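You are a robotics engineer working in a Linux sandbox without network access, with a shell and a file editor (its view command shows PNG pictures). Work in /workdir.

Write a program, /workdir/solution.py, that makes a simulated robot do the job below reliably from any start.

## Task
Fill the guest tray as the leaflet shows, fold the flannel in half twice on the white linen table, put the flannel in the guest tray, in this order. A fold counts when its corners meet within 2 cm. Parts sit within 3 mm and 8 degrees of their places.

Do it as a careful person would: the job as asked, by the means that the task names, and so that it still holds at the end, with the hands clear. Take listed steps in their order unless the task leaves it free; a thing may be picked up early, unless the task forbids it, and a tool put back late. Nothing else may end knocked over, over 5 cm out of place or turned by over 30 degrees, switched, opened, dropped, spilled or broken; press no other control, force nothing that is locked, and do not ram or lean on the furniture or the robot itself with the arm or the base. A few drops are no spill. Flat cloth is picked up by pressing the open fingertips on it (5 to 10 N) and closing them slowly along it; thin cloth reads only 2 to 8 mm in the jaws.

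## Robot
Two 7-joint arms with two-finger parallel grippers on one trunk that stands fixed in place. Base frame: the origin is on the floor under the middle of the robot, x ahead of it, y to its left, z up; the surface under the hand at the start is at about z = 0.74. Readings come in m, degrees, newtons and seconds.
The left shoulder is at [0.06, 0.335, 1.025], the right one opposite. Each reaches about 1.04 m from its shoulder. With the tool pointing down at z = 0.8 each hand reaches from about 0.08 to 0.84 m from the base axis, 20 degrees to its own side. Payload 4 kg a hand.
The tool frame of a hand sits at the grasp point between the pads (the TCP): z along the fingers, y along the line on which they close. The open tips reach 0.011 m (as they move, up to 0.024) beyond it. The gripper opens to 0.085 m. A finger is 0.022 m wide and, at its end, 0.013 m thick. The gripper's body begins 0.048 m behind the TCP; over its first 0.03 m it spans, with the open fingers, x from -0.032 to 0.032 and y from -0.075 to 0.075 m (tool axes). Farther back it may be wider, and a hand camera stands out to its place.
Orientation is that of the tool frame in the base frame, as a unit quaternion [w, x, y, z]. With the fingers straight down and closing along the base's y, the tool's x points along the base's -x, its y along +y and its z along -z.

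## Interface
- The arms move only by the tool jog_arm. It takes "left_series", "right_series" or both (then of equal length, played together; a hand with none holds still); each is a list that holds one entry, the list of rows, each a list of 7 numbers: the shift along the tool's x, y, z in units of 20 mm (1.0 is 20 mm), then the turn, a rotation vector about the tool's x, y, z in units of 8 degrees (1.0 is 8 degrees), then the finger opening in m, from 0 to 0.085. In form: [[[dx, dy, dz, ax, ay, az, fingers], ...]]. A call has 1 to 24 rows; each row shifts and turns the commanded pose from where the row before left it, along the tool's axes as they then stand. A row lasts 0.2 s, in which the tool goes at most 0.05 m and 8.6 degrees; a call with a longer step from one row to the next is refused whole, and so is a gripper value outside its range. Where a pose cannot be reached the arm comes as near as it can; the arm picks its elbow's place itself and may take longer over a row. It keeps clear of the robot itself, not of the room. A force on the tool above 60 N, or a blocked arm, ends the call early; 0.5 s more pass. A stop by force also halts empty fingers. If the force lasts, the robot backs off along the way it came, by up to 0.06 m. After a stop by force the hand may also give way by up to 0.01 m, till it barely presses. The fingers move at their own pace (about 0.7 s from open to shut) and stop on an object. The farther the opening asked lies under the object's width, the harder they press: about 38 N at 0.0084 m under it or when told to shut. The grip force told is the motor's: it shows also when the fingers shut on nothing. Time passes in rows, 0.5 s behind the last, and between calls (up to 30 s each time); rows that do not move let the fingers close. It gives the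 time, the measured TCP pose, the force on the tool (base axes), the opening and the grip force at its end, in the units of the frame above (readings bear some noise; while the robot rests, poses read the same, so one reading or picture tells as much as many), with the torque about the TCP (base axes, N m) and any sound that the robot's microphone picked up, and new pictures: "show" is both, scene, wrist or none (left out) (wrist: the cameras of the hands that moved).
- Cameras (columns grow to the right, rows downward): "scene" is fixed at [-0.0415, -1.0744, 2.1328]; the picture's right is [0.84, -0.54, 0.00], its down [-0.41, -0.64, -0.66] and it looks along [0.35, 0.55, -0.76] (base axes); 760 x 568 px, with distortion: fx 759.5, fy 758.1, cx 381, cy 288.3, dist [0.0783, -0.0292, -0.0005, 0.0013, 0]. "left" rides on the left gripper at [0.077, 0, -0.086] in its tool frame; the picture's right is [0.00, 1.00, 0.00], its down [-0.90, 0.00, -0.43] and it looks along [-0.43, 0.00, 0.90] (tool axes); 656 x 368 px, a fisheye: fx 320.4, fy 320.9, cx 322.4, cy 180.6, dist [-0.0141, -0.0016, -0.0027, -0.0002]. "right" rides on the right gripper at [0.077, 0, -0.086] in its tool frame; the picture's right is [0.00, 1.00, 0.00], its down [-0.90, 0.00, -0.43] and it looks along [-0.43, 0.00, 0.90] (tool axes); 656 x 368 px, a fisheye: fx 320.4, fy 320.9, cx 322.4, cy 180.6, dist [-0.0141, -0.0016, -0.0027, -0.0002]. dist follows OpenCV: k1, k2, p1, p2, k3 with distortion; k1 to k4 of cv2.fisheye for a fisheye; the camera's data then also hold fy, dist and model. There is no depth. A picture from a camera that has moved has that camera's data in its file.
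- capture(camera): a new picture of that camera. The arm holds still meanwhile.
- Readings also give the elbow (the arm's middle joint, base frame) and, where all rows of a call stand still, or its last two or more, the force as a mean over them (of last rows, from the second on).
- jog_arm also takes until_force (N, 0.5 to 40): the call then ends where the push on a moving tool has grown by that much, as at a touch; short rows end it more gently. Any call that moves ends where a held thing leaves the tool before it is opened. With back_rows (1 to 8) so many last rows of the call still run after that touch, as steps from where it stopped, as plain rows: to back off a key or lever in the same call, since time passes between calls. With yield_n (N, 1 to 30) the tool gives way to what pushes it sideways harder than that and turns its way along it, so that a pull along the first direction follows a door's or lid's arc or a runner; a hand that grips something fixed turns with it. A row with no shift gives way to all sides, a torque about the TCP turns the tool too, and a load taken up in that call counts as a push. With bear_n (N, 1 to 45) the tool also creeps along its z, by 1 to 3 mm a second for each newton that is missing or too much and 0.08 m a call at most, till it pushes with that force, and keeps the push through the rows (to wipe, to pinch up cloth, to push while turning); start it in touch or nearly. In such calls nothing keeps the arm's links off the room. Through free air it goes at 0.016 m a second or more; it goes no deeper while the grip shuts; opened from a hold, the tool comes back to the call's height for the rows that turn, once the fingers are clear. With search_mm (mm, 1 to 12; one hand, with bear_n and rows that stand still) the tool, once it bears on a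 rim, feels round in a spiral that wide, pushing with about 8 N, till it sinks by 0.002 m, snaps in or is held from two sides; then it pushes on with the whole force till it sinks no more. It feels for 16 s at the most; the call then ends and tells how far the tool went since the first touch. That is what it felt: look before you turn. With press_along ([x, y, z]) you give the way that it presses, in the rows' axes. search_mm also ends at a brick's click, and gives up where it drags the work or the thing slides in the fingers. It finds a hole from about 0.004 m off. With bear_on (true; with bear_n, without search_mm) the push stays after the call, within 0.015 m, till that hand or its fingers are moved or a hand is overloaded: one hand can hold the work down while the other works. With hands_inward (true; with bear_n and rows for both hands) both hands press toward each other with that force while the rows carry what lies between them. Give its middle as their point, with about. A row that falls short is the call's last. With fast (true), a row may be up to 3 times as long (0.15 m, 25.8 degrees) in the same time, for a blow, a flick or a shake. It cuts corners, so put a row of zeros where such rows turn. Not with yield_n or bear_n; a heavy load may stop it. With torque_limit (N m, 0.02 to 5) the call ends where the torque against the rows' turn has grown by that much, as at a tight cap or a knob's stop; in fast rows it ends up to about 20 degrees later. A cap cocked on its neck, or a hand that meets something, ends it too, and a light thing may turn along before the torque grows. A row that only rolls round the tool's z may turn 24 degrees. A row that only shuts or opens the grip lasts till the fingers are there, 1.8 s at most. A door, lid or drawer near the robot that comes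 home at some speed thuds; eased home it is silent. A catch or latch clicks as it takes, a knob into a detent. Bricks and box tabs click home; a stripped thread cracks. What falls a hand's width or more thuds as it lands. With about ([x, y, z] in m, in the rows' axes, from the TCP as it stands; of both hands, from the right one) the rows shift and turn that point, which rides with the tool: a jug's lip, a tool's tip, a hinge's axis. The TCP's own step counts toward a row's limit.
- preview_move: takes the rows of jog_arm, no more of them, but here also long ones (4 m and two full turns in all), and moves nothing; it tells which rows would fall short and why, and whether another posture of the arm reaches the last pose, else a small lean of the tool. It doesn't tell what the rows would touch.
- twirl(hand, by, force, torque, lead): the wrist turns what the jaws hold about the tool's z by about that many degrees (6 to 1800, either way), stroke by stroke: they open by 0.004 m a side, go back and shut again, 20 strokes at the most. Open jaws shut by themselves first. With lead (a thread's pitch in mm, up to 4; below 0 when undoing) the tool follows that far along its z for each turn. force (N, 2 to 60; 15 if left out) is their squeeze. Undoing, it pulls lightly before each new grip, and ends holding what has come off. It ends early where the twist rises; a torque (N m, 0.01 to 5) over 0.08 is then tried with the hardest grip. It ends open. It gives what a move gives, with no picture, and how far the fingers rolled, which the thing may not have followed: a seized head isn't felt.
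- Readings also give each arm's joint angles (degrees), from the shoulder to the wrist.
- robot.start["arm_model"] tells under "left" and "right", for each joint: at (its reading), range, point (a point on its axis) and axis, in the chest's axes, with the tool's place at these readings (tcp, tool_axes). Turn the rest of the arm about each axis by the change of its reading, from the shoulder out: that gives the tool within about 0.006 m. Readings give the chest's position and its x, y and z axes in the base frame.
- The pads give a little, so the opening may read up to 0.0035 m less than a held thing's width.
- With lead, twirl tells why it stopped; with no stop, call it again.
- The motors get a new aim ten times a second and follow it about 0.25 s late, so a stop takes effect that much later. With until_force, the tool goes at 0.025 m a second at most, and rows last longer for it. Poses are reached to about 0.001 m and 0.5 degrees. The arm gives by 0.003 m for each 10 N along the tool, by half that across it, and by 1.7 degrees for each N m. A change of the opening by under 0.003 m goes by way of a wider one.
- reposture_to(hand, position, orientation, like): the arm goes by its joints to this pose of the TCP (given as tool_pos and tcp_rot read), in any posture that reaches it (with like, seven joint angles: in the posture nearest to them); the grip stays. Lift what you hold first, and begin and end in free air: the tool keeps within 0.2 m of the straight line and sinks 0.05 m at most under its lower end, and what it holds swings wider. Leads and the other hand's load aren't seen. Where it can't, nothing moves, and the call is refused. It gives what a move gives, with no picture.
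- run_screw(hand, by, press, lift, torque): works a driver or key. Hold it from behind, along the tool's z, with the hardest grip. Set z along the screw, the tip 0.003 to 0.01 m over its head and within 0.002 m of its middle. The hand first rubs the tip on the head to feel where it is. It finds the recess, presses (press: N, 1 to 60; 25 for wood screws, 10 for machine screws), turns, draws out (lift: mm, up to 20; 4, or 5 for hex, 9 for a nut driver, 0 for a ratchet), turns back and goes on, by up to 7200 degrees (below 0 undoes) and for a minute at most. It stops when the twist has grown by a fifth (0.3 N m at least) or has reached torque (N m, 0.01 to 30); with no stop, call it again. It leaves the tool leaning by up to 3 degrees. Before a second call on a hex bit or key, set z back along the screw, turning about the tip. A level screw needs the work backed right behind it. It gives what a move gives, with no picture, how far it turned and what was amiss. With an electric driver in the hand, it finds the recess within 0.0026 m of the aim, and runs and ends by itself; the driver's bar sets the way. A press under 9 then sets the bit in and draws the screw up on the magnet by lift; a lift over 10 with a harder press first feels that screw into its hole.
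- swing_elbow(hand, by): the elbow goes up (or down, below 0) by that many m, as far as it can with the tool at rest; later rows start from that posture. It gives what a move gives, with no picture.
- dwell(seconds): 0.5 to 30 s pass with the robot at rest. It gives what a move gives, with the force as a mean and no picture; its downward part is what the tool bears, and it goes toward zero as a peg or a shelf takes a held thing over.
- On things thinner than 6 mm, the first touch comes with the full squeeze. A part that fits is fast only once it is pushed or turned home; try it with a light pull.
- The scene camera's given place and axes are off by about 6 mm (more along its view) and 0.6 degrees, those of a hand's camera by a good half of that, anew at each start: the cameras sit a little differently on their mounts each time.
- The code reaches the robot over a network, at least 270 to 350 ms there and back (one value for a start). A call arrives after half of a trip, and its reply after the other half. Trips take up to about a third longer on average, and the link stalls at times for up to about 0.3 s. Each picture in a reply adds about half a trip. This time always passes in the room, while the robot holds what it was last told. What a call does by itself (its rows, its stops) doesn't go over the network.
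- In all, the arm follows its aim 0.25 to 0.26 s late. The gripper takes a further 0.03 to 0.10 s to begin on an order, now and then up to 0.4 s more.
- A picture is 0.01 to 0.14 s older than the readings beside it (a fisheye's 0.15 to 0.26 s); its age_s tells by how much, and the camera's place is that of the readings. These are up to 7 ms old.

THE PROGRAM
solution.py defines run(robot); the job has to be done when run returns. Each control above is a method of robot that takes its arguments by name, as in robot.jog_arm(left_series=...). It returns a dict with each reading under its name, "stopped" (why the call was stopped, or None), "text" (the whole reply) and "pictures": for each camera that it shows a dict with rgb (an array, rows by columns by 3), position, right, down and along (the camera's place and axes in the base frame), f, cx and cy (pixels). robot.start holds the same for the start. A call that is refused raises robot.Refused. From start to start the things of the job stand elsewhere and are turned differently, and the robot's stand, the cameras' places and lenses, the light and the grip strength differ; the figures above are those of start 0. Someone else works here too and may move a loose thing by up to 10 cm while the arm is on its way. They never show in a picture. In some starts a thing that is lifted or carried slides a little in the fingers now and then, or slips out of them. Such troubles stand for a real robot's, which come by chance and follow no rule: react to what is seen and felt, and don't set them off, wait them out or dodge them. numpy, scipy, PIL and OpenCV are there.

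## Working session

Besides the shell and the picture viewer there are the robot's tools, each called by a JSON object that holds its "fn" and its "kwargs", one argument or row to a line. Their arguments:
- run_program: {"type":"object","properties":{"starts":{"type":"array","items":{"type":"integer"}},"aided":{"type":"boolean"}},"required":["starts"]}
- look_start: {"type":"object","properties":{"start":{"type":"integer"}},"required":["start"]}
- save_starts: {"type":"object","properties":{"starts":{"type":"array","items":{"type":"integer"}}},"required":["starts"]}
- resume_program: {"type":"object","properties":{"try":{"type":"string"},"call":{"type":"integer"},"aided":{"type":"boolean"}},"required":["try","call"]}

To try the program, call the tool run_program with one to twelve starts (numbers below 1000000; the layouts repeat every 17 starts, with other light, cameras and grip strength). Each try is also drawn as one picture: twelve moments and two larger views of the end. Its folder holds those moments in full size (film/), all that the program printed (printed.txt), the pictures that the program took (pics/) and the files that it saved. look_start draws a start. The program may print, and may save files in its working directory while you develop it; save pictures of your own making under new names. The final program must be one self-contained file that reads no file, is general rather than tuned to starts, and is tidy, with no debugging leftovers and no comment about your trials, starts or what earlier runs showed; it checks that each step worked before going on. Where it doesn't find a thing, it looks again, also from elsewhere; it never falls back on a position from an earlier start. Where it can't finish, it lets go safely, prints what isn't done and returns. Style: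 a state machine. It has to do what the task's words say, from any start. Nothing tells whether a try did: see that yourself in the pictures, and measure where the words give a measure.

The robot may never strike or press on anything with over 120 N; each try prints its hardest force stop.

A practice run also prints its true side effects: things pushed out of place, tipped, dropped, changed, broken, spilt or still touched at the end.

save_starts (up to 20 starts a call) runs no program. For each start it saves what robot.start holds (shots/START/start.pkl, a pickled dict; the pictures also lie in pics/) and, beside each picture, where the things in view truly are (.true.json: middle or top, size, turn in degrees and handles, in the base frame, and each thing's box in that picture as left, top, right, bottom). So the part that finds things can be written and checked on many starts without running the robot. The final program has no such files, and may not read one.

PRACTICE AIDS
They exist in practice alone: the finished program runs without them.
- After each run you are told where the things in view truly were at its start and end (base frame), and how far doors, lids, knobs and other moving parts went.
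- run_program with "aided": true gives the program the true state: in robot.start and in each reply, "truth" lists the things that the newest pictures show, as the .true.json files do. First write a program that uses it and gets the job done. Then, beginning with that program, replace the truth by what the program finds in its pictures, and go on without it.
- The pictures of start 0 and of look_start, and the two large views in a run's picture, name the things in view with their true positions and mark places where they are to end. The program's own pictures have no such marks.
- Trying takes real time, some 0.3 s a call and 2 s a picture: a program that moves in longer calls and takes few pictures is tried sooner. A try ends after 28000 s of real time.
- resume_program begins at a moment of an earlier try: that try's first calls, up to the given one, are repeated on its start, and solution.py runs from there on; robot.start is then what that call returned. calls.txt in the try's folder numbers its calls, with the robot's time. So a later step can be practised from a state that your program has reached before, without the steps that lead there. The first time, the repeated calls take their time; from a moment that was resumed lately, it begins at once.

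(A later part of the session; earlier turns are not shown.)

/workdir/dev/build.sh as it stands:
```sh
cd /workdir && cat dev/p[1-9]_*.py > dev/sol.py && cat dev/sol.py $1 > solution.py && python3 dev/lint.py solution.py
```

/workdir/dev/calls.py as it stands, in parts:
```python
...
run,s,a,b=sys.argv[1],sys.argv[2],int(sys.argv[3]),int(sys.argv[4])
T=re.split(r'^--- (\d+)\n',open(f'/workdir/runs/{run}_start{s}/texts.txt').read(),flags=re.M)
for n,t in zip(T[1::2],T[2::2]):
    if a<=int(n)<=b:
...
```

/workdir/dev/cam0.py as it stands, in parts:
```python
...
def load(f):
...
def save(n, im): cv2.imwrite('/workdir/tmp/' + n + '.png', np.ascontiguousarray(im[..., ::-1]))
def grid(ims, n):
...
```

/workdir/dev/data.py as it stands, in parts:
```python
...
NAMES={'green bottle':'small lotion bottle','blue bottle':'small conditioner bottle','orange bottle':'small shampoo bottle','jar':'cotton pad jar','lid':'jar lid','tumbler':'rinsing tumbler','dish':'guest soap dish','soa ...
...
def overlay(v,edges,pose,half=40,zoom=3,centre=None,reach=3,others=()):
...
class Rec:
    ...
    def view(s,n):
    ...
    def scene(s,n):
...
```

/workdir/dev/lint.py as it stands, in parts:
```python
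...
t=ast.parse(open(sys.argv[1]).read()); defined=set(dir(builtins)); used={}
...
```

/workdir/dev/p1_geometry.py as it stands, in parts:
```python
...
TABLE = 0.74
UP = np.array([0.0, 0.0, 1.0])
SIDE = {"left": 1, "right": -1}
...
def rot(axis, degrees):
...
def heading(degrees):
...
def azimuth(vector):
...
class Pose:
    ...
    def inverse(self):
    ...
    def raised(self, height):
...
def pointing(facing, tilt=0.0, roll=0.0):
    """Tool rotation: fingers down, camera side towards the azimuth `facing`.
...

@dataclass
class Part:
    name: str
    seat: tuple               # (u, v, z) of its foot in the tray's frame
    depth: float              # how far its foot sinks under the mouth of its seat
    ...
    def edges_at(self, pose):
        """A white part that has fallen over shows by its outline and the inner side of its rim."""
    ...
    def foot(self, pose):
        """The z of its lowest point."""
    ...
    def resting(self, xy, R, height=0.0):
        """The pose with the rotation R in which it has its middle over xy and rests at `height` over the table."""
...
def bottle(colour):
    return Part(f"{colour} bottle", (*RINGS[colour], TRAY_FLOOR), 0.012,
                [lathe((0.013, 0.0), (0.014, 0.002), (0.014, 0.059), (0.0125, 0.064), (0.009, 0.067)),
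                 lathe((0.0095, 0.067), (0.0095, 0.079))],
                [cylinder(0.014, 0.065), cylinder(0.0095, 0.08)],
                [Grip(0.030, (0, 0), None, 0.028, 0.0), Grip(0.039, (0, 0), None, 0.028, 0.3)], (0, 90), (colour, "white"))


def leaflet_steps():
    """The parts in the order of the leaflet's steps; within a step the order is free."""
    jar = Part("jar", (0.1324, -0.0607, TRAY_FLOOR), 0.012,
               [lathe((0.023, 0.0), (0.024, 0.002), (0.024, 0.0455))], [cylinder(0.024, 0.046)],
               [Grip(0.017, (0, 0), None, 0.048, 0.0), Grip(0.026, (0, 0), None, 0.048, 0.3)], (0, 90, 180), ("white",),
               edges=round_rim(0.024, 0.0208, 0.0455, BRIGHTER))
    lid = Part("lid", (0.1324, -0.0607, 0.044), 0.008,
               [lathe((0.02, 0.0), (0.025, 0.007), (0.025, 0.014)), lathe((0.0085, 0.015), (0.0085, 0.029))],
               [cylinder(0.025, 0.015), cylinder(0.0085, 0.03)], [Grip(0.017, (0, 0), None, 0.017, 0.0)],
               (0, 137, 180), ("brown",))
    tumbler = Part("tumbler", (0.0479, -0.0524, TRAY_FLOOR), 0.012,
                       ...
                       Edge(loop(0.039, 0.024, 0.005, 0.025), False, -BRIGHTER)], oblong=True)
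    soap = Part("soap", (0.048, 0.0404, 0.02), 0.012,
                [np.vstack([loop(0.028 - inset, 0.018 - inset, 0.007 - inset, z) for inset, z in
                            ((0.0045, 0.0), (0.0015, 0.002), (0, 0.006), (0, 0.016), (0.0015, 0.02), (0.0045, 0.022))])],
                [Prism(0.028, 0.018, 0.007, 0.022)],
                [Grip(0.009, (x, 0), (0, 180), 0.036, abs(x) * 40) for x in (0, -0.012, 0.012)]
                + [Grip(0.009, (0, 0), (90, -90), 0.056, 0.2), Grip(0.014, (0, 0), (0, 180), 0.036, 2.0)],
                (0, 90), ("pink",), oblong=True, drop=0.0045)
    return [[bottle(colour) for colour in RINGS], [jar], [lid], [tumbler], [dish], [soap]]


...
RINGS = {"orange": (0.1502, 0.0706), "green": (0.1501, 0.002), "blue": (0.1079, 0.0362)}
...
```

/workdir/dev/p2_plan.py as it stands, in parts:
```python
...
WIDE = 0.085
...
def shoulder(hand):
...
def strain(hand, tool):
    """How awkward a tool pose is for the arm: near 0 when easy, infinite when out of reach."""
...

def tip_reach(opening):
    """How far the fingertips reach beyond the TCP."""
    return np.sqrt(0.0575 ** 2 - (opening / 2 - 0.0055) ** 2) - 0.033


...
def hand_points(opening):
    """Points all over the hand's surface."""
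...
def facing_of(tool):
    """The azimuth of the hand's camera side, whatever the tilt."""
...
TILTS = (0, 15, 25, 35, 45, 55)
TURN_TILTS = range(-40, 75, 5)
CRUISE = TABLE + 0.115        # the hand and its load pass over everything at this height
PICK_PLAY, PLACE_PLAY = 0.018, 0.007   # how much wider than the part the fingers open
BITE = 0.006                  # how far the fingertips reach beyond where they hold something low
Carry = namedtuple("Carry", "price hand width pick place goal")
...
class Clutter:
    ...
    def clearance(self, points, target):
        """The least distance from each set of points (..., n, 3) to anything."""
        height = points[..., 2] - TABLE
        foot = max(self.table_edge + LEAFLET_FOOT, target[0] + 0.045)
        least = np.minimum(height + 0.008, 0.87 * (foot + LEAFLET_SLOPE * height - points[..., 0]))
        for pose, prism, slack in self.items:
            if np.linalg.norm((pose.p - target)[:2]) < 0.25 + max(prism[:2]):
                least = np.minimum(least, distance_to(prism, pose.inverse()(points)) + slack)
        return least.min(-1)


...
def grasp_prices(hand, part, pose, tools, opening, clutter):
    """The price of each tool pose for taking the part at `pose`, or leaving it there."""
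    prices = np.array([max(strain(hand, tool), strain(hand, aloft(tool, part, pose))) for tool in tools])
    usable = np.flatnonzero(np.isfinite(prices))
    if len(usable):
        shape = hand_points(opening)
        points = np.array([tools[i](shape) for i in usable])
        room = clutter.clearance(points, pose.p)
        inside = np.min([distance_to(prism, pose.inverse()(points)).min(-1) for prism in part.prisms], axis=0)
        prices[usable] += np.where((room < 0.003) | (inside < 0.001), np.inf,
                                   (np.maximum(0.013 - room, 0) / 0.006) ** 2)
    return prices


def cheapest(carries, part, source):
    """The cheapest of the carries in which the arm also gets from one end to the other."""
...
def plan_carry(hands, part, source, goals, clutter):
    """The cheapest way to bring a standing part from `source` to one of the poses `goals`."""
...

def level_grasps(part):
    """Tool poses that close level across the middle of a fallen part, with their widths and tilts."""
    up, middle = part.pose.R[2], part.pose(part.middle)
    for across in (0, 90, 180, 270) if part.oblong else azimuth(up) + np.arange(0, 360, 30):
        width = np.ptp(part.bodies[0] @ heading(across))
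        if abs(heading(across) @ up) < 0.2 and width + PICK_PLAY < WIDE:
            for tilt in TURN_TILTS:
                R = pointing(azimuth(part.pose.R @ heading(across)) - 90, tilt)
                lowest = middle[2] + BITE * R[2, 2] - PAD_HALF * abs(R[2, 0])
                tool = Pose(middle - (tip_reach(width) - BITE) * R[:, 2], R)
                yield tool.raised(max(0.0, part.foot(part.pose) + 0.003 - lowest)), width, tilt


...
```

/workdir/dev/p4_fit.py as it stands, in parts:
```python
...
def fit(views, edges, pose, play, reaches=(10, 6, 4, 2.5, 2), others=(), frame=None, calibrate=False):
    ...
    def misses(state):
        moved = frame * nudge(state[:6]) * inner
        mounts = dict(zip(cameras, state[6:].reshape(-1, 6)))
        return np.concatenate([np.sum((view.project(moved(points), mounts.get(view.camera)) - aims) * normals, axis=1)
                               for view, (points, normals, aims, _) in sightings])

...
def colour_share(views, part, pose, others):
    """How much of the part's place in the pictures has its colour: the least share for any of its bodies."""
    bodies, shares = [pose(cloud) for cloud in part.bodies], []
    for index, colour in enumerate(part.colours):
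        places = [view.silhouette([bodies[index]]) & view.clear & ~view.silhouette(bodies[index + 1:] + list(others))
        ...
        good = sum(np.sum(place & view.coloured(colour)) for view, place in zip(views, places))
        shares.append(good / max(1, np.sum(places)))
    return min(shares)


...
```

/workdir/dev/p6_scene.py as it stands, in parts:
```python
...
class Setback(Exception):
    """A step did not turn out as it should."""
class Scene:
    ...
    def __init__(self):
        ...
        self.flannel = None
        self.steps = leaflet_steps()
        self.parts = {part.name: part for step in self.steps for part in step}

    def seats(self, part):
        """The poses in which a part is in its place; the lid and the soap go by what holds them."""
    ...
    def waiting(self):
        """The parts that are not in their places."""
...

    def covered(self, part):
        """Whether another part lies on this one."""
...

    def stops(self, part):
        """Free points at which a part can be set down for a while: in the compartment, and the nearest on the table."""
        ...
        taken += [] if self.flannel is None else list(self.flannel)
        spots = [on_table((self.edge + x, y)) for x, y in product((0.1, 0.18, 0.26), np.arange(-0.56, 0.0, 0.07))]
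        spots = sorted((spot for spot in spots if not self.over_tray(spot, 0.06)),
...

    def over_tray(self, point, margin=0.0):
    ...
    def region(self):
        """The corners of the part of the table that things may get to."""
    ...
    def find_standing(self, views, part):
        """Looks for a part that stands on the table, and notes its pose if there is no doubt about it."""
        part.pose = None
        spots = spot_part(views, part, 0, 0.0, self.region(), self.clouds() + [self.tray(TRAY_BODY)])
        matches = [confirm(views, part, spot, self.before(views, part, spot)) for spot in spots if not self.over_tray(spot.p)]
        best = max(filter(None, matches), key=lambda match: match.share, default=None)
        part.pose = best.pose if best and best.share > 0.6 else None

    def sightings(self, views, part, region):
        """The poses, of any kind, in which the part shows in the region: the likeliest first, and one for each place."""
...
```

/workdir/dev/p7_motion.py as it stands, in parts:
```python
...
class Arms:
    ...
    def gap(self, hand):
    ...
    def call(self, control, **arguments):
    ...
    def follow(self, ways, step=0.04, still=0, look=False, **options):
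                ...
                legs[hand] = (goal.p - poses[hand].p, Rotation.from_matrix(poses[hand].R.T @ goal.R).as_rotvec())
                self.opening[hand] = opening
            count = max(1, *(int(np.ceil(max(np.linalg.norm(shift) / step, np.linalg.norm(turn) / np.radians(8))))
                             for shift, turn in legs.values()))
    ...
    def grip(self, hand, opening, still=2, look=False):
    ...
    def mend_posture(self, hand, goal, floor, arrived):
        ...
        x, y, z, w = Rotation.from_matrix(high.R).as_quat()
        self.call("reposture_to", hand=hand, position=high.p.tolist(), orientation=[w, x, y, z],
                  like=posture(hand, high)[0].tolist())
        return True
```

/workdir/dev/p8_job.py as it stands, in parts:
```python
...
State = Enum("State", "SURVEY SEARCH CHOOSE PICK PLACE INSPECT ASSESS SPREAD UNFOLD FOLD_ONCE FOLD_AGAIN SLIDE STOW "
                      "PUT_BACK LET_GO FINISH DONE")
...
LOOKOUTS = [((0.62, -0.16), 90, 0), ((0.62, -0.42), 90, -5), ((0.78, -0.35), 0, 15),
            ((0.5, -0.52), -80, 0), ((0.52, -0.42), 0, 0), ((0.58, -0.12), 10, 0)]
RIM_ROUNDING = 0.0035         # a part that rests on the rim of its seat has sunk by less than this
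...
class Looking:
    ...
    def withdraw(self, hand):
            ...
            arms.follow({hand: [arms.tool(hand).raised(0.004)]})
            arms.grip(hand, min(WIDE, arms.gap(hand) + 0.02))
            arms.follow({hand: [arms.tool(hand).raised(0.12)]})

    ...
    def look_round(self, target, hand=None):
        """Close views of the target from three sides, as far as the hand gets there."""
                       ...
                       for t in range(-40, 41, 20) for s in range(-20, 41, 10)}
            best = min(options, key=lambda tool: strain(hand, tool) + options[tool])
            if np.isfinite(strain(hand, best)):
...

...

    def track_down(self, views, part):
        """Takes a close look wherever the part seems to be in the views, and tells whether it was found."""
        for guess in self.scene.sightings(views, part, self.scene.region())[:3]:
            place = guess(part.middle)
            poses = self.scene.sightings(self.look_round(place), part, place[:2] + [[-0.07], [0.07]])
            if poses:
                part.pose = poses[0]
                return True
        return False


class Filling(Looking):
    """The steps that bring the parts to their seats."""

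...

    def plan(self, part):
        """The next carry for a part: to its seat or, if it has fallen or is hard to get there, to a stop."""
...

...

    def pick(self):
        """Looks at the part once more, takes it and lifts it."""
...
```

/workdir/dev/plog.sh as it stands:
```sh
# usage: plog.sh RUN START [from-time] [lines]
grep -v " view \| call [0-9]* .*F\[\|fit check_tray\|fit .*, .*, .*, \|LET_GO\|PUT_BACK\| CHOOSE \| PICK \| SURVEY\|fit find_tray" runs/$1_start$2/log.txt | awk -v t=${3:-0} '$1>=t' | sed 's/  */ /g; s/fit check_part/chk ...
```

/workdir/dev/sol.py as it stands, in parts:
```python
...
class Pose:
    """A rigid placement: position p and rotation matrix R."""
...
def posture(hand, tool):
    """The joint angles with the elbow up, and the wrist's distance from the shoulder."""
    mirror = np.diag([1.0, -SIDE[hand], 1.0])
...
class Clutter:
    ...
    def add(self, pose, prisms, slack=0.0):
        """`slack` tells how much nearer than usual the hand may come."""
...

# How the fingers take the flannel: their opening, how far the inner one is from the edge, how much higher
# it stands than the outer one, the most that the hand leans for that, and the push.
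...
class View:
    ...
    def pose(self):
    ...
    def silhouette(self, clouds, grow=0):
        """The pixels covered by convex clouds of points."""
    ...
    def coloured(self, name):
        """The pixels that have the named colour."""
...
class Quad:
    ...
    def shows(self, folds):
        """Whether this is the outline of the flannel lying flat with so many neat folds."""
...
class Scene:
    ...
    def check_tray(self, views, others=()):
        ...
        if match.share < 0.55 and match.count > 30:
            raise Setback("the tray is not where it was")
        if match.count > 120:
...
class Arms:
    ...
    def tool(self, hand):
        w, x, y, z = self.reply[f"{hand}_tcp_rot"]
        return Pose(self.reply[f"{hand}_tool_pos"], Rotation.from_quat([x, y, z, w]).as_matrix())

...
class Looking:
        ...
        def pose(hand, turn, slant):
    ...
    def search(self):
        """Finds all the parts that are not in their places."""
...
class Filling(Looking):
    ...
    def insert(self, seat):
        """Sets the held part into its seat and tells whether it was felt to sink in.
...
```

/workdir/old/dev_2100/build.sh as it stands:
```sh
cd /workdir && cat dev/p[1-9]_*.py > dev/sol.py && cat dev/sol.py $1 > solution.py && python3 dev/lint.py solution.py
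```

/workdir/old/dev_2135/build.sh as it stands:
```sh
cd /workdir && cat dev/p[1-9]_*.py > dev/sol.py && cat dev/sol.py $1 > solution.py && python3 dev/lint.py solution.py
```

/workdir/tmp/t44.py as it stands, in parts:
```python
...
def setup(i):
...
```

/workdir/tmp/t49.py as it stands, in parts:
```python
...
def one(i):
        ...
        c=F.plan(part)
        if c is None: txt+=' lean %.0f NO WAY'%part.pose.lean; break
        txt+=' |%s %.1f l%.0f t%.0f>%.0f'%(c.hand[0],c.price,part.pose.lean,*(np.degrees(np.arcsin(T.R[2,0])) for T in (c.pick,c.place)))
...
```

```bash
cd /workdir; sh dev/build.sh; cat > tmp/t53.py <<'EOF'
import sys; sys.path.insert(0,'dev')
from data import *
import re
ims=[]
for s in (51,52,53,55,56,57,60,62,63,64,65,67):
    R=Rec('054',s); lines=open(R.dir+'/log.txt').read().splitlines(); seen=set()
    for i,l in enumerate(lines):
        m=re.search(r'fit check_part (.*) \[(\d+)\] share',l)
        if m and 'is not where it was' in lines[i+1]:
            n=int(m[2]); S=R.scene(n); part=S.parts[m[1]]
            if abs(S.tray.R@S.tray.R.T-np.eye(3)).max()>1e-3 or (m[1],round(part.pose.p[0],2)) in seen: continue
            seen.add((m[1],round(part.pose.p[0],2)))
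            v=R.view(n); t=[t for t in R.v[n]['truth'] if t['name']==NAMES[m[1]]]
            bodies=[part.pose(c) for c in part.bodies]; sh=[]
            for k,c in enumerate(part.colours):
                pl=v.silhouette([bodies[k]])&v.clear&~v.silhouette(bodies[k+1:]); sh.append('%.2f/%d'%(np.mean(v.coloured(c)[pl]),pl.sum()))
            print(s,n,l[25:75],sh,'lean %.0f'%part.pose.lean,t and (t[0]['tilt'],np.round((part.pose((0,0,part.cloud[:,2].max()/2))-t[0]['centre'])*1e3)))
            im=overlay(v,part.edges_at(part.pose),part.pose,56,2); cv2.putText(im,'%d %d'%(s,n),(2,12),0,.45,(255,0,255),1); ims.append(im)
save('a',grid(ims,5))
EOF
python3 tmp/t53.py
```

```text
51 32 range bottle [32] share 0.67 n 67 d [0.1 -2.1 0.0] ['0.61/4266', 'nan/0'] lean 90 (90, array([-1.,  1., -0.]))
52 79 reen bottle [79] share 0.99 n 70 d [-0.3 0.6 0.0]  ['0.87/3786', 'nan/0'] lean 103 (102, array([-0.,  0., -0.]))
67 79 lue bottle [79] share 0.88 n 52 d [-0.2 -0.5 -0.0] ['0.72/2429', 'nan/0'] lean 90 (90, array([-0., -0., -0.]))
numpy/_core/fromnumeric.py:3860: RuntimeWarning: Mean of empty slice.
  return _methods._mean(a, axis=axis, dtype=dtype,
numpy/_core/_methods.py:144: RuntimeWarning: invalid value encountered in scalar divide
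  ret = ret.dtype.type(ret / rcount)
```

View /workdir/tmp/a.png

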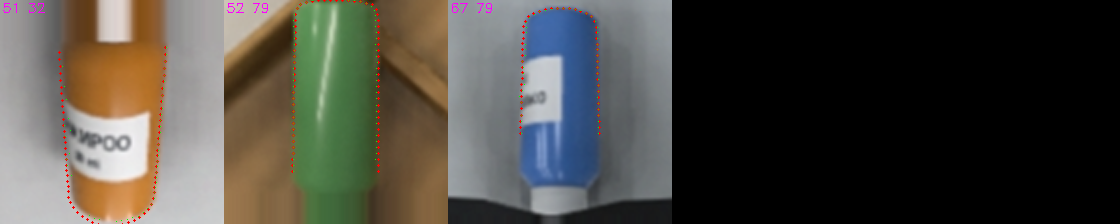

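```bash
cd /workdir; python3 - <<'EOF'
def sub(path, old, new):
    s = open(path).read()
    assert s.count(old) == 1, (path, old[:60], s.count(old))
    open(path, 'w').write(s.replace(old, new))
sub('dev/p4_fit.py','''        shares.append(good / max(1, np.sum(places)))
    return min(shares)''','''        shares += [good / np.sum(places)] if np.sum(places) > 40 else []
    return min(shares, default=0.0)''')
sub('dev/p4_fit.py',"the least share for any of its bodies.","the least share for any body that shows.")
EOF
sh dev/build.sh; cat > tmp/t54.py <<'EOF'
import sys; sys.path.insert(0,'dev')
from data import *
import re
ims=[]; C=[]
for s in (52,53,63,65):
    R=Rec('054',s); lines=open(R.dir+'/log.txt').read().splitlines()
    i=next(i for i,l in enumerate(lines) if 'no way' in l); name=lines[i].split('take the ')[1]
    n=max(int(l.split()[2]) for l in lines[:i] if ' view ' in l)+1; S=R.scene(n); part=S.parts[name]
    k=[l for l in lines[:i] if 'sightings '+name in l][-1]; vs=eval(re.search(r'\[[0-9, ]+\]',k)[0])
    print(s,n,name,k[20:],[(t['centre'],t['tilt']) for t in R.v[vs[1]]['truth'] if t['name']==NAMES[name]])
    ims.append(overlay(R.view(vs[1]),part.edges_at(part.pose),part.pose,110,1.3)); C.append((s,n,name))
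pickle.dump(C,open('tmp/noway.pkl','wb')); save('a',grid(ims,4))
EOF
python3 tmp/t54.py
```

```text
Traceback (most recent call last):
  File "/workdir/tmp/t54.py", line 7, in <module>
    i=next(i for i,l in enumerate(lines) if 'no way' in l); name=lines[i].split('take the ')[1]
                                                                 ~~~~~~~~~~~~~~~~~~~~~~~~~~~^^^
IndexError: list index out of range
```

View /workdir/tmp/a.png

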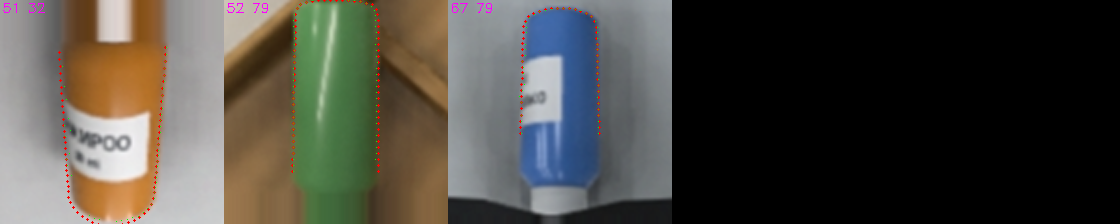

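```bash
cd /workdir; sed -i "s/if 'no way' in l/if 'no way to take' in l/" tmp/t54.py; python3 tmp/t54.py
```

```text
52 197 orange bottle range bottle [188, 189, 190] 5s [721.2 212.9 772.0] lean 90 [([0.714, 0.211, 0.772], 89)]
53 29 blue bottle lue bottle [26, 27, 28] 2s [435.9 -326.7 754.0] lean 90 [([0.429, -0.329, 0.754], 90)]
63 71 tumbler umbler [65, 66, 67] 3s [838.8 -310.2 762.9] lean 89 [([0.837, -0.311, 0.767], 88)]
65 55 blue bottle lue bottle [49, 50, 51] 2s [619.7 -384.4 754.0] lean 90 [([0.627, -0.387, 0.754], 90)]
```

View /workdir/tmp/a.png

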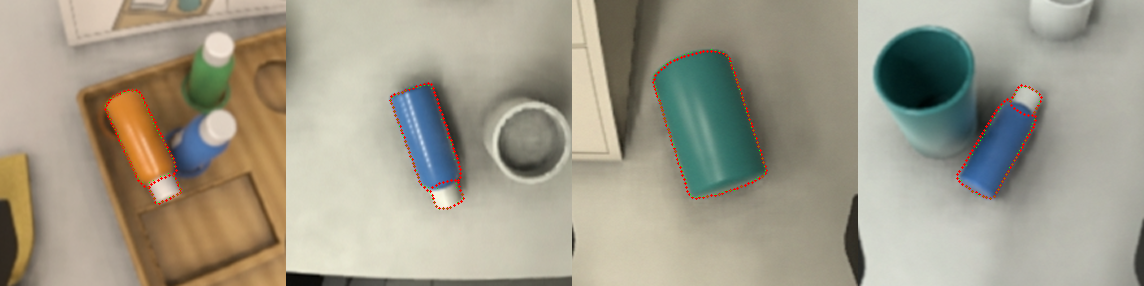

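```bash
cd /workdir; cat > dev/psum.py <<'EOF'
import sys,re,pickle,numpy as np
sys.path.insert(0,'/workdir/dev')
NAMES={'green bottle':'small lotion bottle','blue bottle':'small conditioner bottle','orange bottle':'small shampoo bottle','jar':'cotton pad jar','lid':'jar lid','tumbler':'rinsing tumbler','dish':'guest soap dish','soap':'guest soap'}
run=sys.argv[1]
for s in sys.argv[2:]:
    d=f'/workdir/runs/{run}_start{s}/'; V=pickle.load(open(d+'rec.pkl','rb'))['views']; out=[]
    for l in open(d+'log.txt'):
        w=l.split()
        if len(w)<2: continue
        if w[1]=='view':
            T=V[int(w[2])]['tray']
            if T and abs(T[1]@T[1].T-np.eye(3)).max()>2e-3: out.append('BLOWN'); break
        if w[1]=='plan':
            m=re.search(r'plan (\w+).* (left|right) price (\S+) tilt (\d+) >(\d+).*lean (\d+)>(\d+).* to \[\S+ \S+ (\S+)\]',l)
            out.append('%s/%s%s'%(m[1][:3],m[2][0],m[3] if float(m[3])>2.5 else '')+('(%s>%s)'%(m[6],m[7]) if int(m[6])>0 else ''))
        elif w[1]=='INJECT' and w[2] in('drop','slide','soap'): out.append('*'+w[2].upper()+(w[-1] if w[2]=='slide' else ''))
        elif w[1]=='SETBACK': out.append('!'+' '.join(w[2:])[:34]+'!')
        elif w[1] in('SEARCH','INSPECT','ASSESS'):
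            out.append(w[1][:1]+'@%.0f'%float(w[0]))
            if w[1]=='ASSESS': break
        elif w[1]=='reposture_to': out.append('rp')
        elif w[1]=='FINISH': out.append('FIN@%.0f'%float(w[0]))
        elif w[1]=='sightings':
            m=re.search(r'sightings (.*?) (\[[0-9, ]*\]) \d+s ?(?:\[(.*?)\] lean (\d+))?',l); vs=eval(m[2])
            t=[t for n in vs for t in V[n]['truth'] or [] if t['name']==NAMES[m[1]]]
            e='-' if not m[3] else 'l'+m[4] if not t else 'e%.0f,l%s/%d'%(np.linalg.norm(np.array(m[3].split(),float)-np.array(t[0]['centre'])*1e3),m[4],t[0]['tilt'])
            out.append(('W' if len(vs)>3 else 'C')+m[1][:1]+'{'+e+'}')
    print(s+':',' '.join(out)[:1300])
EOF
python3 dev/psum.py 054 55 56 57 60 62 63 64 65 67
```

```text
55: rp S@58 ora/r *SLIDE22.0 S@147 Wo{e8,l0/0} Co{-} Co{-} Wo{e8,l0/0} Co{e8,l0/0} gre/r *DROP S@309 I@335 gre/r S@390 Wg{e8,l0/0} Cg{e8,l0/0} I@441 blu/r *SLIDE17.7 S@498 Wb{e8,l0/0} Cb{e9,l5/0} I@549 jar/r *DROP S@585 Wj{e2,l153/30} Cj{e1,l148/30} I@648 jar/r4.5(148>58) rp S@713 Wj{e1,l90/90} Cj{e1,l90/90} I@790 jar/r(90>0) rp !reposture_to was refused: it found! S@870 rp Wj{-} Wj{e15,l91/90} Cj{e0,l90/90} I@1027 jar/r(90>0) rp !reposture_to was refused: it found! S@1107 rp Wj{-} Wj{-} !the jar is not in sight! S@1221 Wj{-} Wj{e15,l90/90} Cj{-} !the jar is not in sight! S@1375 Wj{-} Wj{-} !the jar is not in sight! S@1461 Wj{-} Wj{-} !the jar is not in sight! S@1575 Wj{e0,l90/90} Cj{-} Wj{-} !the jar is not in sight! S@1702 Wj{-} Wj{e10,l90/90} Cj{-} !the jar is not in sight! FIN@1852
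56: S@55 blu/r *DROP S@116 Wb{e8,l90/90} Cb{e8,l90/90} blu/r5.5(90>90) blu/r(90>0) blu/r gre/r ora/r *SLIDE13.5 S@365 Wo{e8,l0/0} Co{e8,l0/0} I@418 jar/r !the fingers did not close on the j! S@456 I@489 jar/r lid/r *DROP S@568 I@604 lid/r tum/r dis/r *SLIDE3.1 soa/r *DROP S@753 I@787 soa/r *SOAP BLOWN
57: S@56 gre/r *DROP S@124 Wg{e8,l81/90} Cg{e7,l90/90} gre/l(90>0) gre/r blu/r *SLIDE16.7 S@336 Wb{e8,l0/0} rp Cb{e8,l0/0} I@425 ora/r jar/r *SLIDE11.2 lid/r tum/r !the fingers did not close on the t! S@572 I@615 tum/r dis/r !the fingers met something on the w! S@692 I@734 dis/r *DROP S@777 I@820 rp dis/r dis/r(3>2) BLOWN
60: rp rp S@79 ora/r *SLIDE18.1 S@178 Wo{e11,l0/0} Co{e8,l0/0} gre/r *SLIDE12.7 S@306 Wg{e8,l0/0} Cg{e8,l0/0} I@367 blu/r *DROP S@402 Wb{e7,l90/90} Cb{e7,l90/90} I@460 blu/r(90>0) blu/l jar/r lid/r *DROP S@614 I@655 lid/r !the fingers did not close on the l! S@685 I@732 lid/r tum/r *DROP S@795 Wt{e1,l89/88} Ct{e2,l89/88} I@857 tum/r(89>0) tum/l dis/r BLOWN
62: rp S@79 blu/r *SLIDE23.7 S@162 Wb{e8,l0/0} Cb{e8,l0/0} gre/r ora/r *DROP S@267 Wo{-} Wo{-} !the orange bottle is not in sight! S@341 Wo{-} Wo{e972,l0/90} Co{-} !the orange bottle is not in sight! S@462 Wo{e952,l69/90} Co{-} Wo{-} !the orange bottle is not in sight! S@564 Wo{e961,l90/90} Co{-} Wo{-} !the orange bottle is not in sight! S@675 Wo{e969,l8/90} Co{-} Wo{e968,l24/90} Co{-} !the orange bottle is not in sight! S@811 Wo{-} Wo{e966,l25/90} Co{-} !the orange bottle is not in sight! S@921 Wo{-} Wo{e949,l90/90} Co{-} rp Co{-} !the orange bottle is not in sight! S@1073 Wo{-} Wo{-} !the orange bottle is not in sight! S@1175 Wo{-} Wo{e967,l25/90} Co{-} !the orange bottle is not in sight! S@1302 Wo{e969,l9/90} Co{-} Wo{-} !the orange bottle is not in sight! S@1399 Wo{-} Wo{e966,l23/90} Co{-} !the orange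 bottle is not in sight! S@1522 Wo{-} Wo{e970,l28/90} Co{-} rp Co{-} !the orange bottle is not in sight! FIN@1675
63: S@56 ora/r *SLIDE24.6 gre/r *SLIDE13.7 S@176 Wg{e8,l0/0} Cg{e8,l0/0} I@222 rp blu/r jar/r *DROP S@311 I@344 jar/r lid/r tum/r *DROP S@442 Wt{e4,l89/88} Ct{e5,l89/88} I@494 rp !there is no way to take the tumble! S@529 I@563 !there is no way to take the tumble! S@584 I@611 !there is no way to take the tumble! S@624 I@658 !there is no way to take the tumble! S@680 I@706 rp !there is no way to take the tumble! S@741 BLOWN
64: S@56 ora/r *DROP S@122 Wo{e7,l90/90} Co{e6,l90/90} ora/r(90>0) ora/l rp gre/r *DROP S@318 Wg{e7,l90/90} Cg{e8,l90/90} I@378 gre/r(90>0) gre/r blu/r *SLIDE23.0 jar/r *DROP S@521 I@555 jar/r lid/r tum/r *SLIDE25.6 S@674 Wt{e2,l0/0} Ct{e1,l0/0} I@751 dis/r3.0 soa/r BLOWN
65: S@55 ora/r gre/r *DROP S@151 Wg{e9,l90/90} Cg{e7,l90/90} I@193 gre/r(90>0) gre/r rp blu/r *DROP S@330 Wb{e8,l90/90} Cb{e8,l90/90} I@384 !there is no way to take the blue b! S@402 I@436 !there is no way to take the blue b! S@457 I@483 rp !there is no way to take the blue b! S@516 I@542 !there is no way to take the blue b! S@555 I@589 !there is no way to take the blue b! S@610 I@636 !reposture_to was refused: it found! S@654 rp I@697 !there is no way to take the blue b! S@719 I@745 rp !there is no way to take the blue b! S@772 I@798 !there is no way to take the blue b! S@811 BLOWN
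67: S@49 ora/r *SLIDE21.5 S@145 Wo{e8,l0/0} rp Co{e8,l0/0} gre/r *DROP S@275 Wg{e7,l90/90} Cg{e7,l90/90} I@335 rp gre/r(90>0) !stopped in row 3 (right hand): the! S@389 Wg{e8,l90/90} Cg{e7,l90/90} I@442 gre/r(90>0) gre/l blu/r *DROP S@568 Wb{e7,l90/90} Cb{e7,l90/90} I@631 blu/r(90>0) !the blue bottle is not where it wa! S@653 Wb{e7,l90/90} rp Cb{e7,l90/90} I@737 blu/r(90>0) !the blue bottle is not where it wa! S@758 Wb{e8,l90/90} Cb{e7,l90/90} I@828 blu/r(90>0) !the blue bottle is not where it wa! S@849 Wb{e7,l90/90} Cb{e7,l90/90} I@922 blu/r(90>0) !the blue bottle is not where it wa! S@943 Wb{e7,l90/90} Cb{e7,l90/90} I@1016 blu/r(90>0) !the blue bottle is not where it wa! S@1038 Wb{e7,l90/90} Cb{e7,l90/90} I@1112 blu/r(90>0) !the blue bottle is not where it wa! S@1134 Wb{e7,l90/90} Cb{e7,l90/90} I@1206 blu/r(90>0) !the blue bottle is not where it wa! S@1229 BLOWN
```

```bash
cd /workdir; echo 052: $(cat runs/052_start*/log.txt | grep -c swing_elbow) $(cat runs/052_start*/log.txt | grep -c "  reposture"); cat > tmp/t55.py <<'EOF'
import sys,re,glob,numpy as np
sys.path.insert(0,'dev')
from sol import *
n=0
for d in sorted(glob.glob('runs/%s_start*'%sys.argv[1])):
    T=re.split(r'^--- (\d+)\n',open(d+'/texts.txt').read(),flags=re.M); T={int(n):t for n,t in zip(T[1::2],T[2::2])}
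    calls=[l.split() for l in open(d+'/calls.txt')]
    states=[(int(l.split()[3]),l.split()[1]) for l in open(d+'/log.txt') if re.match(r'\s*\S+ [A-Z_]+ call',l)]
    k=0
    for i,c in enumerate(calls):
        if 'reposture_to' in ' '.join(c) and k<3:
            m=int(re.sub(r'\D','',c[0])); h='left' if 'left' in ' '.join(c) else 'right'; k+=1
            g=lambda n,key:np.array(eval(re.search(h+'_'+key+r': (.*)',T[n])[1]))
            try:
                w,x,y,z=g(m-3,'tcp_rot'); P=Pose(g(m-3,'tool_pos'),Rotation.from_quat([x,y,z,w]).as_matrix()); q,span=posture(h,P)
                print(d[-2:],m,[s for c0,s in states if c0<m][-1][:4],h[0],'from',g(m-4,'joint angles').round().astype(int),'to',g(m-3,'joint angles').round().astype(int),'model',q.round().astype(int),'%.2f'%span)
            except Exception as e: print(d,m,e)
EOF
head -3 runs/054_start55/calls.txt; grep reposture runs/054_start55/calls.txt | head -2;  python3 tmp/t55.py 054 | sed 's/  */ /g'
```

```text
052: 20 4
1 4.8 s jog_arm
2 9.4 s jog_arm
3 13.9 s jog_arm
16 55.3 s reposture_to
201 679.4 s reposture_to
51 48 SEAR r from [ -20 50 -28 57 -153 -76 96] to [ -17 48 -20 58 -160 -75 100] model [ -8 47 0 58 5 73 -72] 0.64
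51 207 SEAR r from [ 44 25 71 92 -2 65 -57] to [ 43 24 70 91 -1 65 -58] model [ -3 15 0 90 26 71 -84] 0.53
52 5 SURV r from [ -6 37 -14 57 -17 85 86] to [ -6 37 -14 57 -17 85 86] model [ 1 36 0 57 -25 87 91] 0.65
52 16 SURV r from [-16 14 11 95 -3 71 28] to [-16 14 11 95 -3 71 28] model [-25 14 0 95 0 71 24] 0.50
52 167 INSP r from [-15 14 14 96 -4 70 30] to [-15 14 14 96 -4 70 30] model [-25 14 0 96 0 70 25] 0.50
53 15 SURV r from [ 49 -1 66 109 -8 48 22] to [ 49 -1 66 109 -8 48 22] model [-16 1 0 107 -9 48 20] 0.44
55 16 SURV r from [ 51 -1 69 109 -9 47 22] to [ 51 -1 69 109 -9 47 22] model [-16 1 0 108 -9 47 21] 0.44
55 201 PICK r from [ 25 73 75 2 -61 97 -55] to [ 25 73 75 2 -61 97 -55] model [ 23 74 0 0 14 97 -56] 0.74
55 241 PICK r from [ 72 79 74 128 -31 2 -60] to [ 66 66 60 128 86 17 -175] model [ 26 49 0 126 -85 -69 6] 0.35
56 324 SEAR r from [ 21 54 -18 42 -150 -83 95] to [ 21 54 -18 42 -150 -83 95] model [ 27 53 0 42 15 81 -79] 0.69
57 123 SEAR r from [ 25 46 -27 60 -155 -78 97] to [ 29 44 -19 61 -161 -76 101] model [ 38 43 0 60 5 75 -71] 0.64
57 266 INSP r from [ 29 51 -23 50 -156 -81 100] to [ 33 50 -13 49 -165 -80 104] model [ 38 50 0 49 5 79 -71] 0.67
60 10 SURV r from [-28 14 -3 95 1 71 25] to [-28 14 -3 95 1 71 25] model [-25 14 0 96 0 70 25] 0.50
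60 21 SURV r from [ 46 0 65 108 -11 48 25] to [ 46 0 65 108 -11 48 25] model [-16 1 0 107 -9 47 21] 0.45
60 350 SEAR r from [ 29 60 -35 34 -139 -80 136] to [ 29 60 -34 33 -140 -80 136] model [ 38 58 0 33 9 77 -35] 0.71
62 15 SURV r from [-12 14 18 96 -4 71 30] to [-12 14 18 96 -4 71 30] model [-25 14 0 96 0 71 25] 0.50
62 264 SEAR r from [ -27 45 -23 63 -158 -74 98] to [ -23 44 -13 63 -165 -73 103] model [-16 43 0 64 6 72 -72] 0.63
62 400 SEAR r from [ -28 47 -27 61 -154 -75 97] to [ -26 46 -20 61 -160 -74 100] model [-16 44 0 62 5 72 -72] 0.63
63 74 INSP r from [ 45 27 29 126 -142 20 138] to [ 38 26 20 126 -153 18 151] model [ 24 26 0 125 -2 -16 2] 0.35
63 169 INSP r from [ 44 27 29 125 -140 20 136] to [ 34 25 15 125 -155 16 154] model [ 23 25 0 124 1 -15 -1] 0.36
63 232 INSP r from [ 13 55 -31 44 -150 -84 99] to [ 16 54 -22 44 -157 -84 102] model [ 23 52 0 44 6 82 -71] 0.68
64 71 PICK r from [ 24 23 70 97 157 -76 -130] to [ 14 18 52 97 165 -72 -139] model [-25 13 0 96 0 70 25] 0.50
64 317 INSP r from [ 26 57 -32 42 -142 -75 134] to [ 34 54 -3 43 -168 -71 144] model [ 36 54 0 41 9 72 -36] 0.69
64 347 SEAR r from [ 60 64 71 44 -50 84 -33] to [ 60 63 70 44 -49 83 -34] model [ 41 55 0 41 13 76 -58] 0.69
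65 85 PICK r from [ 64 34 47 99 143 -46 -149] to [ 54 30 31 99 156 -42 -159] model [34 28 0 98 0 39 -1] 0.49
65 158 INSP r from [ 27 57 -21 37 -148 -86 96] to [ 31 56 -5 38 -161 -83 100] model [ 33 56 0 37 15 84 -78] 0.70
65 206 SEAR r from [ 0 29 -43 94 -147 -42 154] to [ 16 24 -19 94 -167 -38 170] model [30 23 0 94 0 37 0] 0.51
67 63 SEAR r from [ 5 16 40 96 -11 72 38] to [ 5 16 40 96 -11 72 38] model [-25 14 0 96 0 71 25] 0.50
67 97 INSP r from [ 33 58 -35 40 -137 -81 112] to [ 39 55 -12 40 -156 -77 118] model [ 43 55 0 39 13 77 -58] 0.69
67 201 SEAR r from [ 10 53 -28 51 -152 -80 98] to [ 13 52 -20 51 -158 -79 101] model [ 21 50 0 51 5 77 -71] 0.67
```

```bash
cd /workdir; python3 - <<'EOF'
def sub(path, old, new):
    s = open(path).read()
    assert s.count(old) == 1, (path, old[:60], s.count(old))
    open(path, 'w').write(s.replace(old, new))
p2='dev/p2_plan.py'
s=open(p2).read()
a=s.index('def level_grasps'); b=s.index('# ----',a)
s=s[:a]+'''def fallen_grasps(part):
    """Tool poses that close across the middle of a fallen part, level or nearly, with the widths that they hold."""
    pose, up = part.pose, part.pose.R[2]
    around = (0, 90, 180, 270) if part.oblong else azimuth(up) + np.array([0, 70, 90, 110, 180, 250, 270, 290])
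    for axis in [heading(angle) for angle in around] + [UP, -UP]:
        extent, closing = part.cloud @ axis, pose.R @ axis
        if abs(closing[2]) > 0.35 or np.ptp(extent) > WIDE - 0.005:
            continue
        middle = pose(part.middle + ((extent.min() + extent.max()) / 2 - part.middle @ axis) * axis)
        for tilt in range(-40, 71, 10):
            R = pointing(azimuth(closing) + 90, tilt, -np.degrees(np.arcsin(closing[2])))
            tool = Pose(middle - (tip_reach(np.ptp(extent)) - BITE) * R[:, 2], R)
            lowest = tool(hand_points(min(WIDE, np.ptp(extent) + PLACE_PLAY)))[:, 2].min()
            yield tool.raised(np.clip(part.foot(pose) + 0.003 - lowest, 0.0, 0.005)), np.ptp(extent)


def plan_turn(hands, part, angle, stops, clutter):
    """The cheapest way to turn a fallen part upwards by `angle` and leave it at one of the points `stops`.

    A part that is left lying gets its top to the right, from where it is easy to set up.
    """
    source, carries = part.pose, []
    for hand, (pick, width), sense in product(hands, fallen_grasps(part), (-1, 1) if angle else (0,)):
        turn = Rotation.from_rotvec(sense * angle * heading(facing_of(pick) + 90), degrees=True).as_matrix()
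        turned, hold = Pose(R=turn @ source.R), source.inverse() * pick
        if turned.lean > source.lean - angle + 15 or (turn @ pick.R)[2, 2] > -0.3:
            continue
        pick_price = grasp_prices(hand, part, source, [pick], width + PICK_PLAY, clutter)[0] + cramp(hand, pick)
        for stop, yaw in product(stops, range(-180, 180, 45)) if np.isfinite(pick_price) else ():
            goal = part.resting(stop, rot("z", yaw) @ turned.R, stop[2] - TABLE)
            place = goal * hold
            price = grasp_prices(hand, part, goal, [place], width + PLACE_PLAY, clutter)[0] + cramp(hand, place)
            price += abs(yaw) / 400 + 3 * abs(pick.R[2, 1]) + 3 * (goal.lean > 80) * (1 + goal.R[1, 2])
            carries.append(Carry(pick_price + price, hand, width, pick, place, goal))
    return cheapest(carries, part, source)


'''+s[b:]
open(p2,'w').write(s)
sub(p2,"TURN_TILTS = range(-40, 75, 5)\n","")
sub(p2,"shape = hand_points(opening)","shape = hand_points(min(WIDE, opening))")
sub('dev/p1_geometry.py','''def tip_reach(opening):''','''def cramp(hand, tool):
    """How near the arm is to being folded up or to having a straight wrist, where its posture may flip."""
    q, span = posture(hand, tool)
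    return max(0.0, (0.45 - span) / 0.05) ** 2 + min(4.0, max(0.0, (30 - q[5]) / 20) ** 2)


def tip_reach(opening):''')
p7='dev/p7_motion.py'
sub(p7,"self.opening[hand] = opening\n","self.opening[hand] = min(WIDE, opening)\n")
sub(p7,'''        self.call("reposture_to", hand=hand, position=high.p.tolist(), orientation=[w, x, y, z],
                  like=posture(hand, high)[0].tolist())
''','''        try:
            self.call("reposture_to", hand=hand, position=high.p.tolist(), orientation=[w, x, y, z],
                      like=posture(hand, high)[0].tolist())
        except Setback:
            if not arrived:
                raise
''')
p6='dev/p6_scene.py'
sub(p6,"product((0.1, 0.18, 0.26), np","product((0.16, 0.24, 0.32), np")
sub(p2,"target[0] + 0.045","target[0] + 0.055")
p8='dev/p8_job.py'
sub(p8,"arms.grip(hand, min(WIDE, arms.gap(hand) + 0.02))","arms.grip(hand, arms.gap(hand) + 0.02)")
sub(p8,"key=lambda tool: strain(hand, tool) + options[tool])","key=lambda tool: strain(hand, tool) + cramp(hand, tool) + options[tool])")
sub(p8,"((0.52, -0.42), 0, 0), ((0.58, -0.12), 10, 0)]","((0.52, -0.42), 0, -15), ((0.58, -0.12), 10, -5)]")
s=open(p8).read()
a=s.index('    def track_down'); b=s.index('class Filling')
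s=s[:a]+'''    def track_down(self, views, part):
        """Examines the places at which the part seems to be in the views, and its seat; tells whether it was found."""
        guesses = self.scene.sightings(views, part, self.scene.region())[:3] + self.scene.seats(part)[:1]
        return any(self.examine(part, guess(part.middle)) for guess in guesses)

    def examine(self, part, place):
        """Takes a close look at a place and tells whether the part was found there, in whatever pose."""
        poses = self.scene.sightings(self.look_round(place), part, place[:2] + [[-0.07], [0.07]])
        part.pose = poses[0] if poses else None
        return bool(poses)


'''+s[b:]
a=s.index('    def plan(self'); b=s.index('    def pick(self')
s=s[:a]+'''    def plan(self, part, aside=False):
        """The next carry for a part: to its seat or, if it has fallen, is in the way or is hard to get there, to a stop."""
        scene, source, clutter = self.scene, part.pose, self.scene.clutter(part)
        hands = SIDE if scene.over_tray(source.p) or source.p[1] > scene.tray.p[1] else ["right"]
        if source.lean > 35:
            return (plan_turn(hands, part, source.lean if source.lean < 110 else 90, scene.stops(part), clutter)
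                    or plan_turn(hands, part, 0, scene.stops(part), clutter))
        direct = None if aside or source.lean > 5 else plan_carry(hands, part, source, scene.seats(part), clutter)
        if direct and direct.price < 3:
            return direct
        for stop in scene.stops(part):
            goals = [Pose(stop, rot("z", scene.tray.yaw + yaw)) for yaw in ((90, -90) if part.oblong else (0,))]
            first = plan_carry(hands, part, source, goals, clutter)
            if first and direct is None:
                return first
            second = first and plan_carry(SIDE, part, first.goal, scene.seats(part), clutter)
            if second and max(first.price, second.price) + 1 < direct.price:
                return first
        return direct

    def choose(self):
        """Plans the carry of the part whose turn it is or, if that is boxed in, of a neighbour."""
        scene, part = self.scene, self.scene.next_part()
        if part is None:
            return State.INSPECT
        for self.part in [part] + scene.neighbours(part):
            self.carry = self.plan(self.part, aside=self.part is not part)
            if self.carry:
                return State.PICK
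        raise Setback(f"there is no way to take the {part.name}")

'''+s[b:]
open(p8,'w').write(s)
sub(p8,'''        part.pose = None
        return State.SEARCH

    def lower''','''        return State.CHOOSE if self.examine(part, goal(part.middle)) else State.SEARCH

    def lower''')
sub(p6,'''    def covered(self, part):''','''    def next_part(self):
        """A part that has fallen, or else one of the leaflet's first open step: of the bottles, the one that goes farthest."""
        def rank(part):
            return (part.pose.lean < 7, part.step, not self.over_tray(part.pose.p),
                    -np.linalg.norm(self.tray(part.seat) - shoulder("right")))

        return min(self.waiting(), key=rank, default=None)

    def neighbours(self, part):
        """The parts close beside this one that nothing lies on, the nearest first."""
        distances = {other: np.linalg.norm((other.pose(other.middle) - part.pose(part.middle))[:2])
                     for other in self.parts.values() if other is not part and not self.covered(other)}
        return sorted((other for other in distances if distances[other] < 0.08), key=distances.get)

    def covered(self, part):''')
sub(p6,'''        self.steps = leaflet_steps()
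        self.parts = {part.name: part for step in self.steps for part in step}
''','''        self.parts = {part.name: part for part in leaflet_parts()}
''')
p1='dev/p1_geometry.py'
sub(p1,'''@dataclass
class Part:
    name: str
''','''@dataclass(eq=False)
class Part:
    name: str
    step: int                 # its step in the leaflet; within a step the order is free
''')
sub(p1,'''Part(f"{colour} bottle", (''','''Part(f"{colour} bottle", 1, (''')
sub(p1,'''def leaflet_steps():
    """The parts in the order of the leaflet's steps; within a step the order is free."""
''','''def leaflet_parts():
''')
for i,n in enumerate(('jar','lid','tumbler','dish','soap')): sub(p1,'Part("%s", ('%n,'Part("%s", %d, ('%(n,i+2))
sub(p1,"return [[bottle(colour) for colour in RINGS], [jar], [lid], [tumbler], [dish], [soap]]","return [*map(bottle, RINGS), jar, lid, tumbler, dish, soap]")
EOF
sh dev/build.sh; cat > tmp/t56.py <<'EOF'
import sys; sys.path.insert(0,'dev'); sys.path.insert(0,'tmp')
from t44 import *
P49=pickle.load(open('tmp/poses49.pkl','rb')); NW=pickle.load(open('tmp/noway.pkl','rb'))
def one(i):
    if isinstance(i,tuple):
        R=Rec('054',i[0]); S=R.scene(i[1]); part=S.parts[i[2]]; i=i[0]
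    else:
        R,S,vs,part,t=setup(i); part.pose=Pose(*P49[i])
    if part.pose.lean<5: return None
    S.parts={k:p for k,p in S.parts.items() if p.pose}; target=part
    F=Filling.__new__(Filling); F.scene=S; t0=time.process_time(); txt='%2d %-6s %s%s'%(i,part.name[:6],(part.pose(part.middle)*100).round().astype(int),'T' if S.over_tray(part.pose.p) else ' ')
    for k in range(5):
        if target.pose.lean<5: break
        try: F.choose()
        except Setback: txt+=' NO WAY'; break
        c,part=F.carry,F.part
        txt+=' |%s%s %.1f l%.0f w%.0f t%.0f>%.0f r%.0f'%('' if part is target else part.name+' ',c.hand[0],c.price,part.pose.lean,c.width*1e3,*(np.degrees(np.arcsin(T.R[2,0])) for T in (c.pick,c.place)),np.degrees(np.arcsin(c.pick.R[2,1])))
        part.pose=c.goal if not 5<c.goal.lean<60 else part.resting(c.goal.p,np.eye(3),part.foot(c.goal)-TABLE)
    return txt+' %.0fs'%(time.process_time()-t0)
if __name__=='__main__':
    for o in Pool(2).map(one,list(range(len(cases)))+NW):
        if o: print(o)
EOF
python3 tmp/t56.py
```

```text
UNDEFINED cramp 468Traceback (most recent call last):
  File "<stdin>", line 49, in <module>
  File "<stdin>", line 3, in sub
AssertionError: ('dev/p1_geometry.py', 'def tip_reach(opening):', 0)
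multiprocessing.pool.RemoteTraceback: 
"""
Traceback (most recent call last):
  File "/workdir/tmp/t56.py", line 14, in one
    try: F.choose()
         ~~~~~~~~^^
  File "/workdir/dev/sol.py", line 1436, in choose
    self.carry = self.plan(self.part)
                 ~~~~~~~~~^^^^^^^^^^^
  File "/workdir/dev/sol.py", line 1416, in plan
    return plan_turn(hands, part, scene.stops(part), clutter)
TypeError: plan_turn() missing 1 required positional argument: 'clutter'
"""

The above exception was the direct cause of the following exception:

Traceback (most recent call last):
  File "/workdir/tmp/t56.py", line 21, in <module>
    for o in Pool(2).map(one,list(range(len(cases)))+NW):
             ~~~~~~~~~~~^^^^^^^^^^^^^^^^^^^^^^^^^^^^^^^^
TypeError: plan_turn() missing 1 required positional argument: 'clutter'
```

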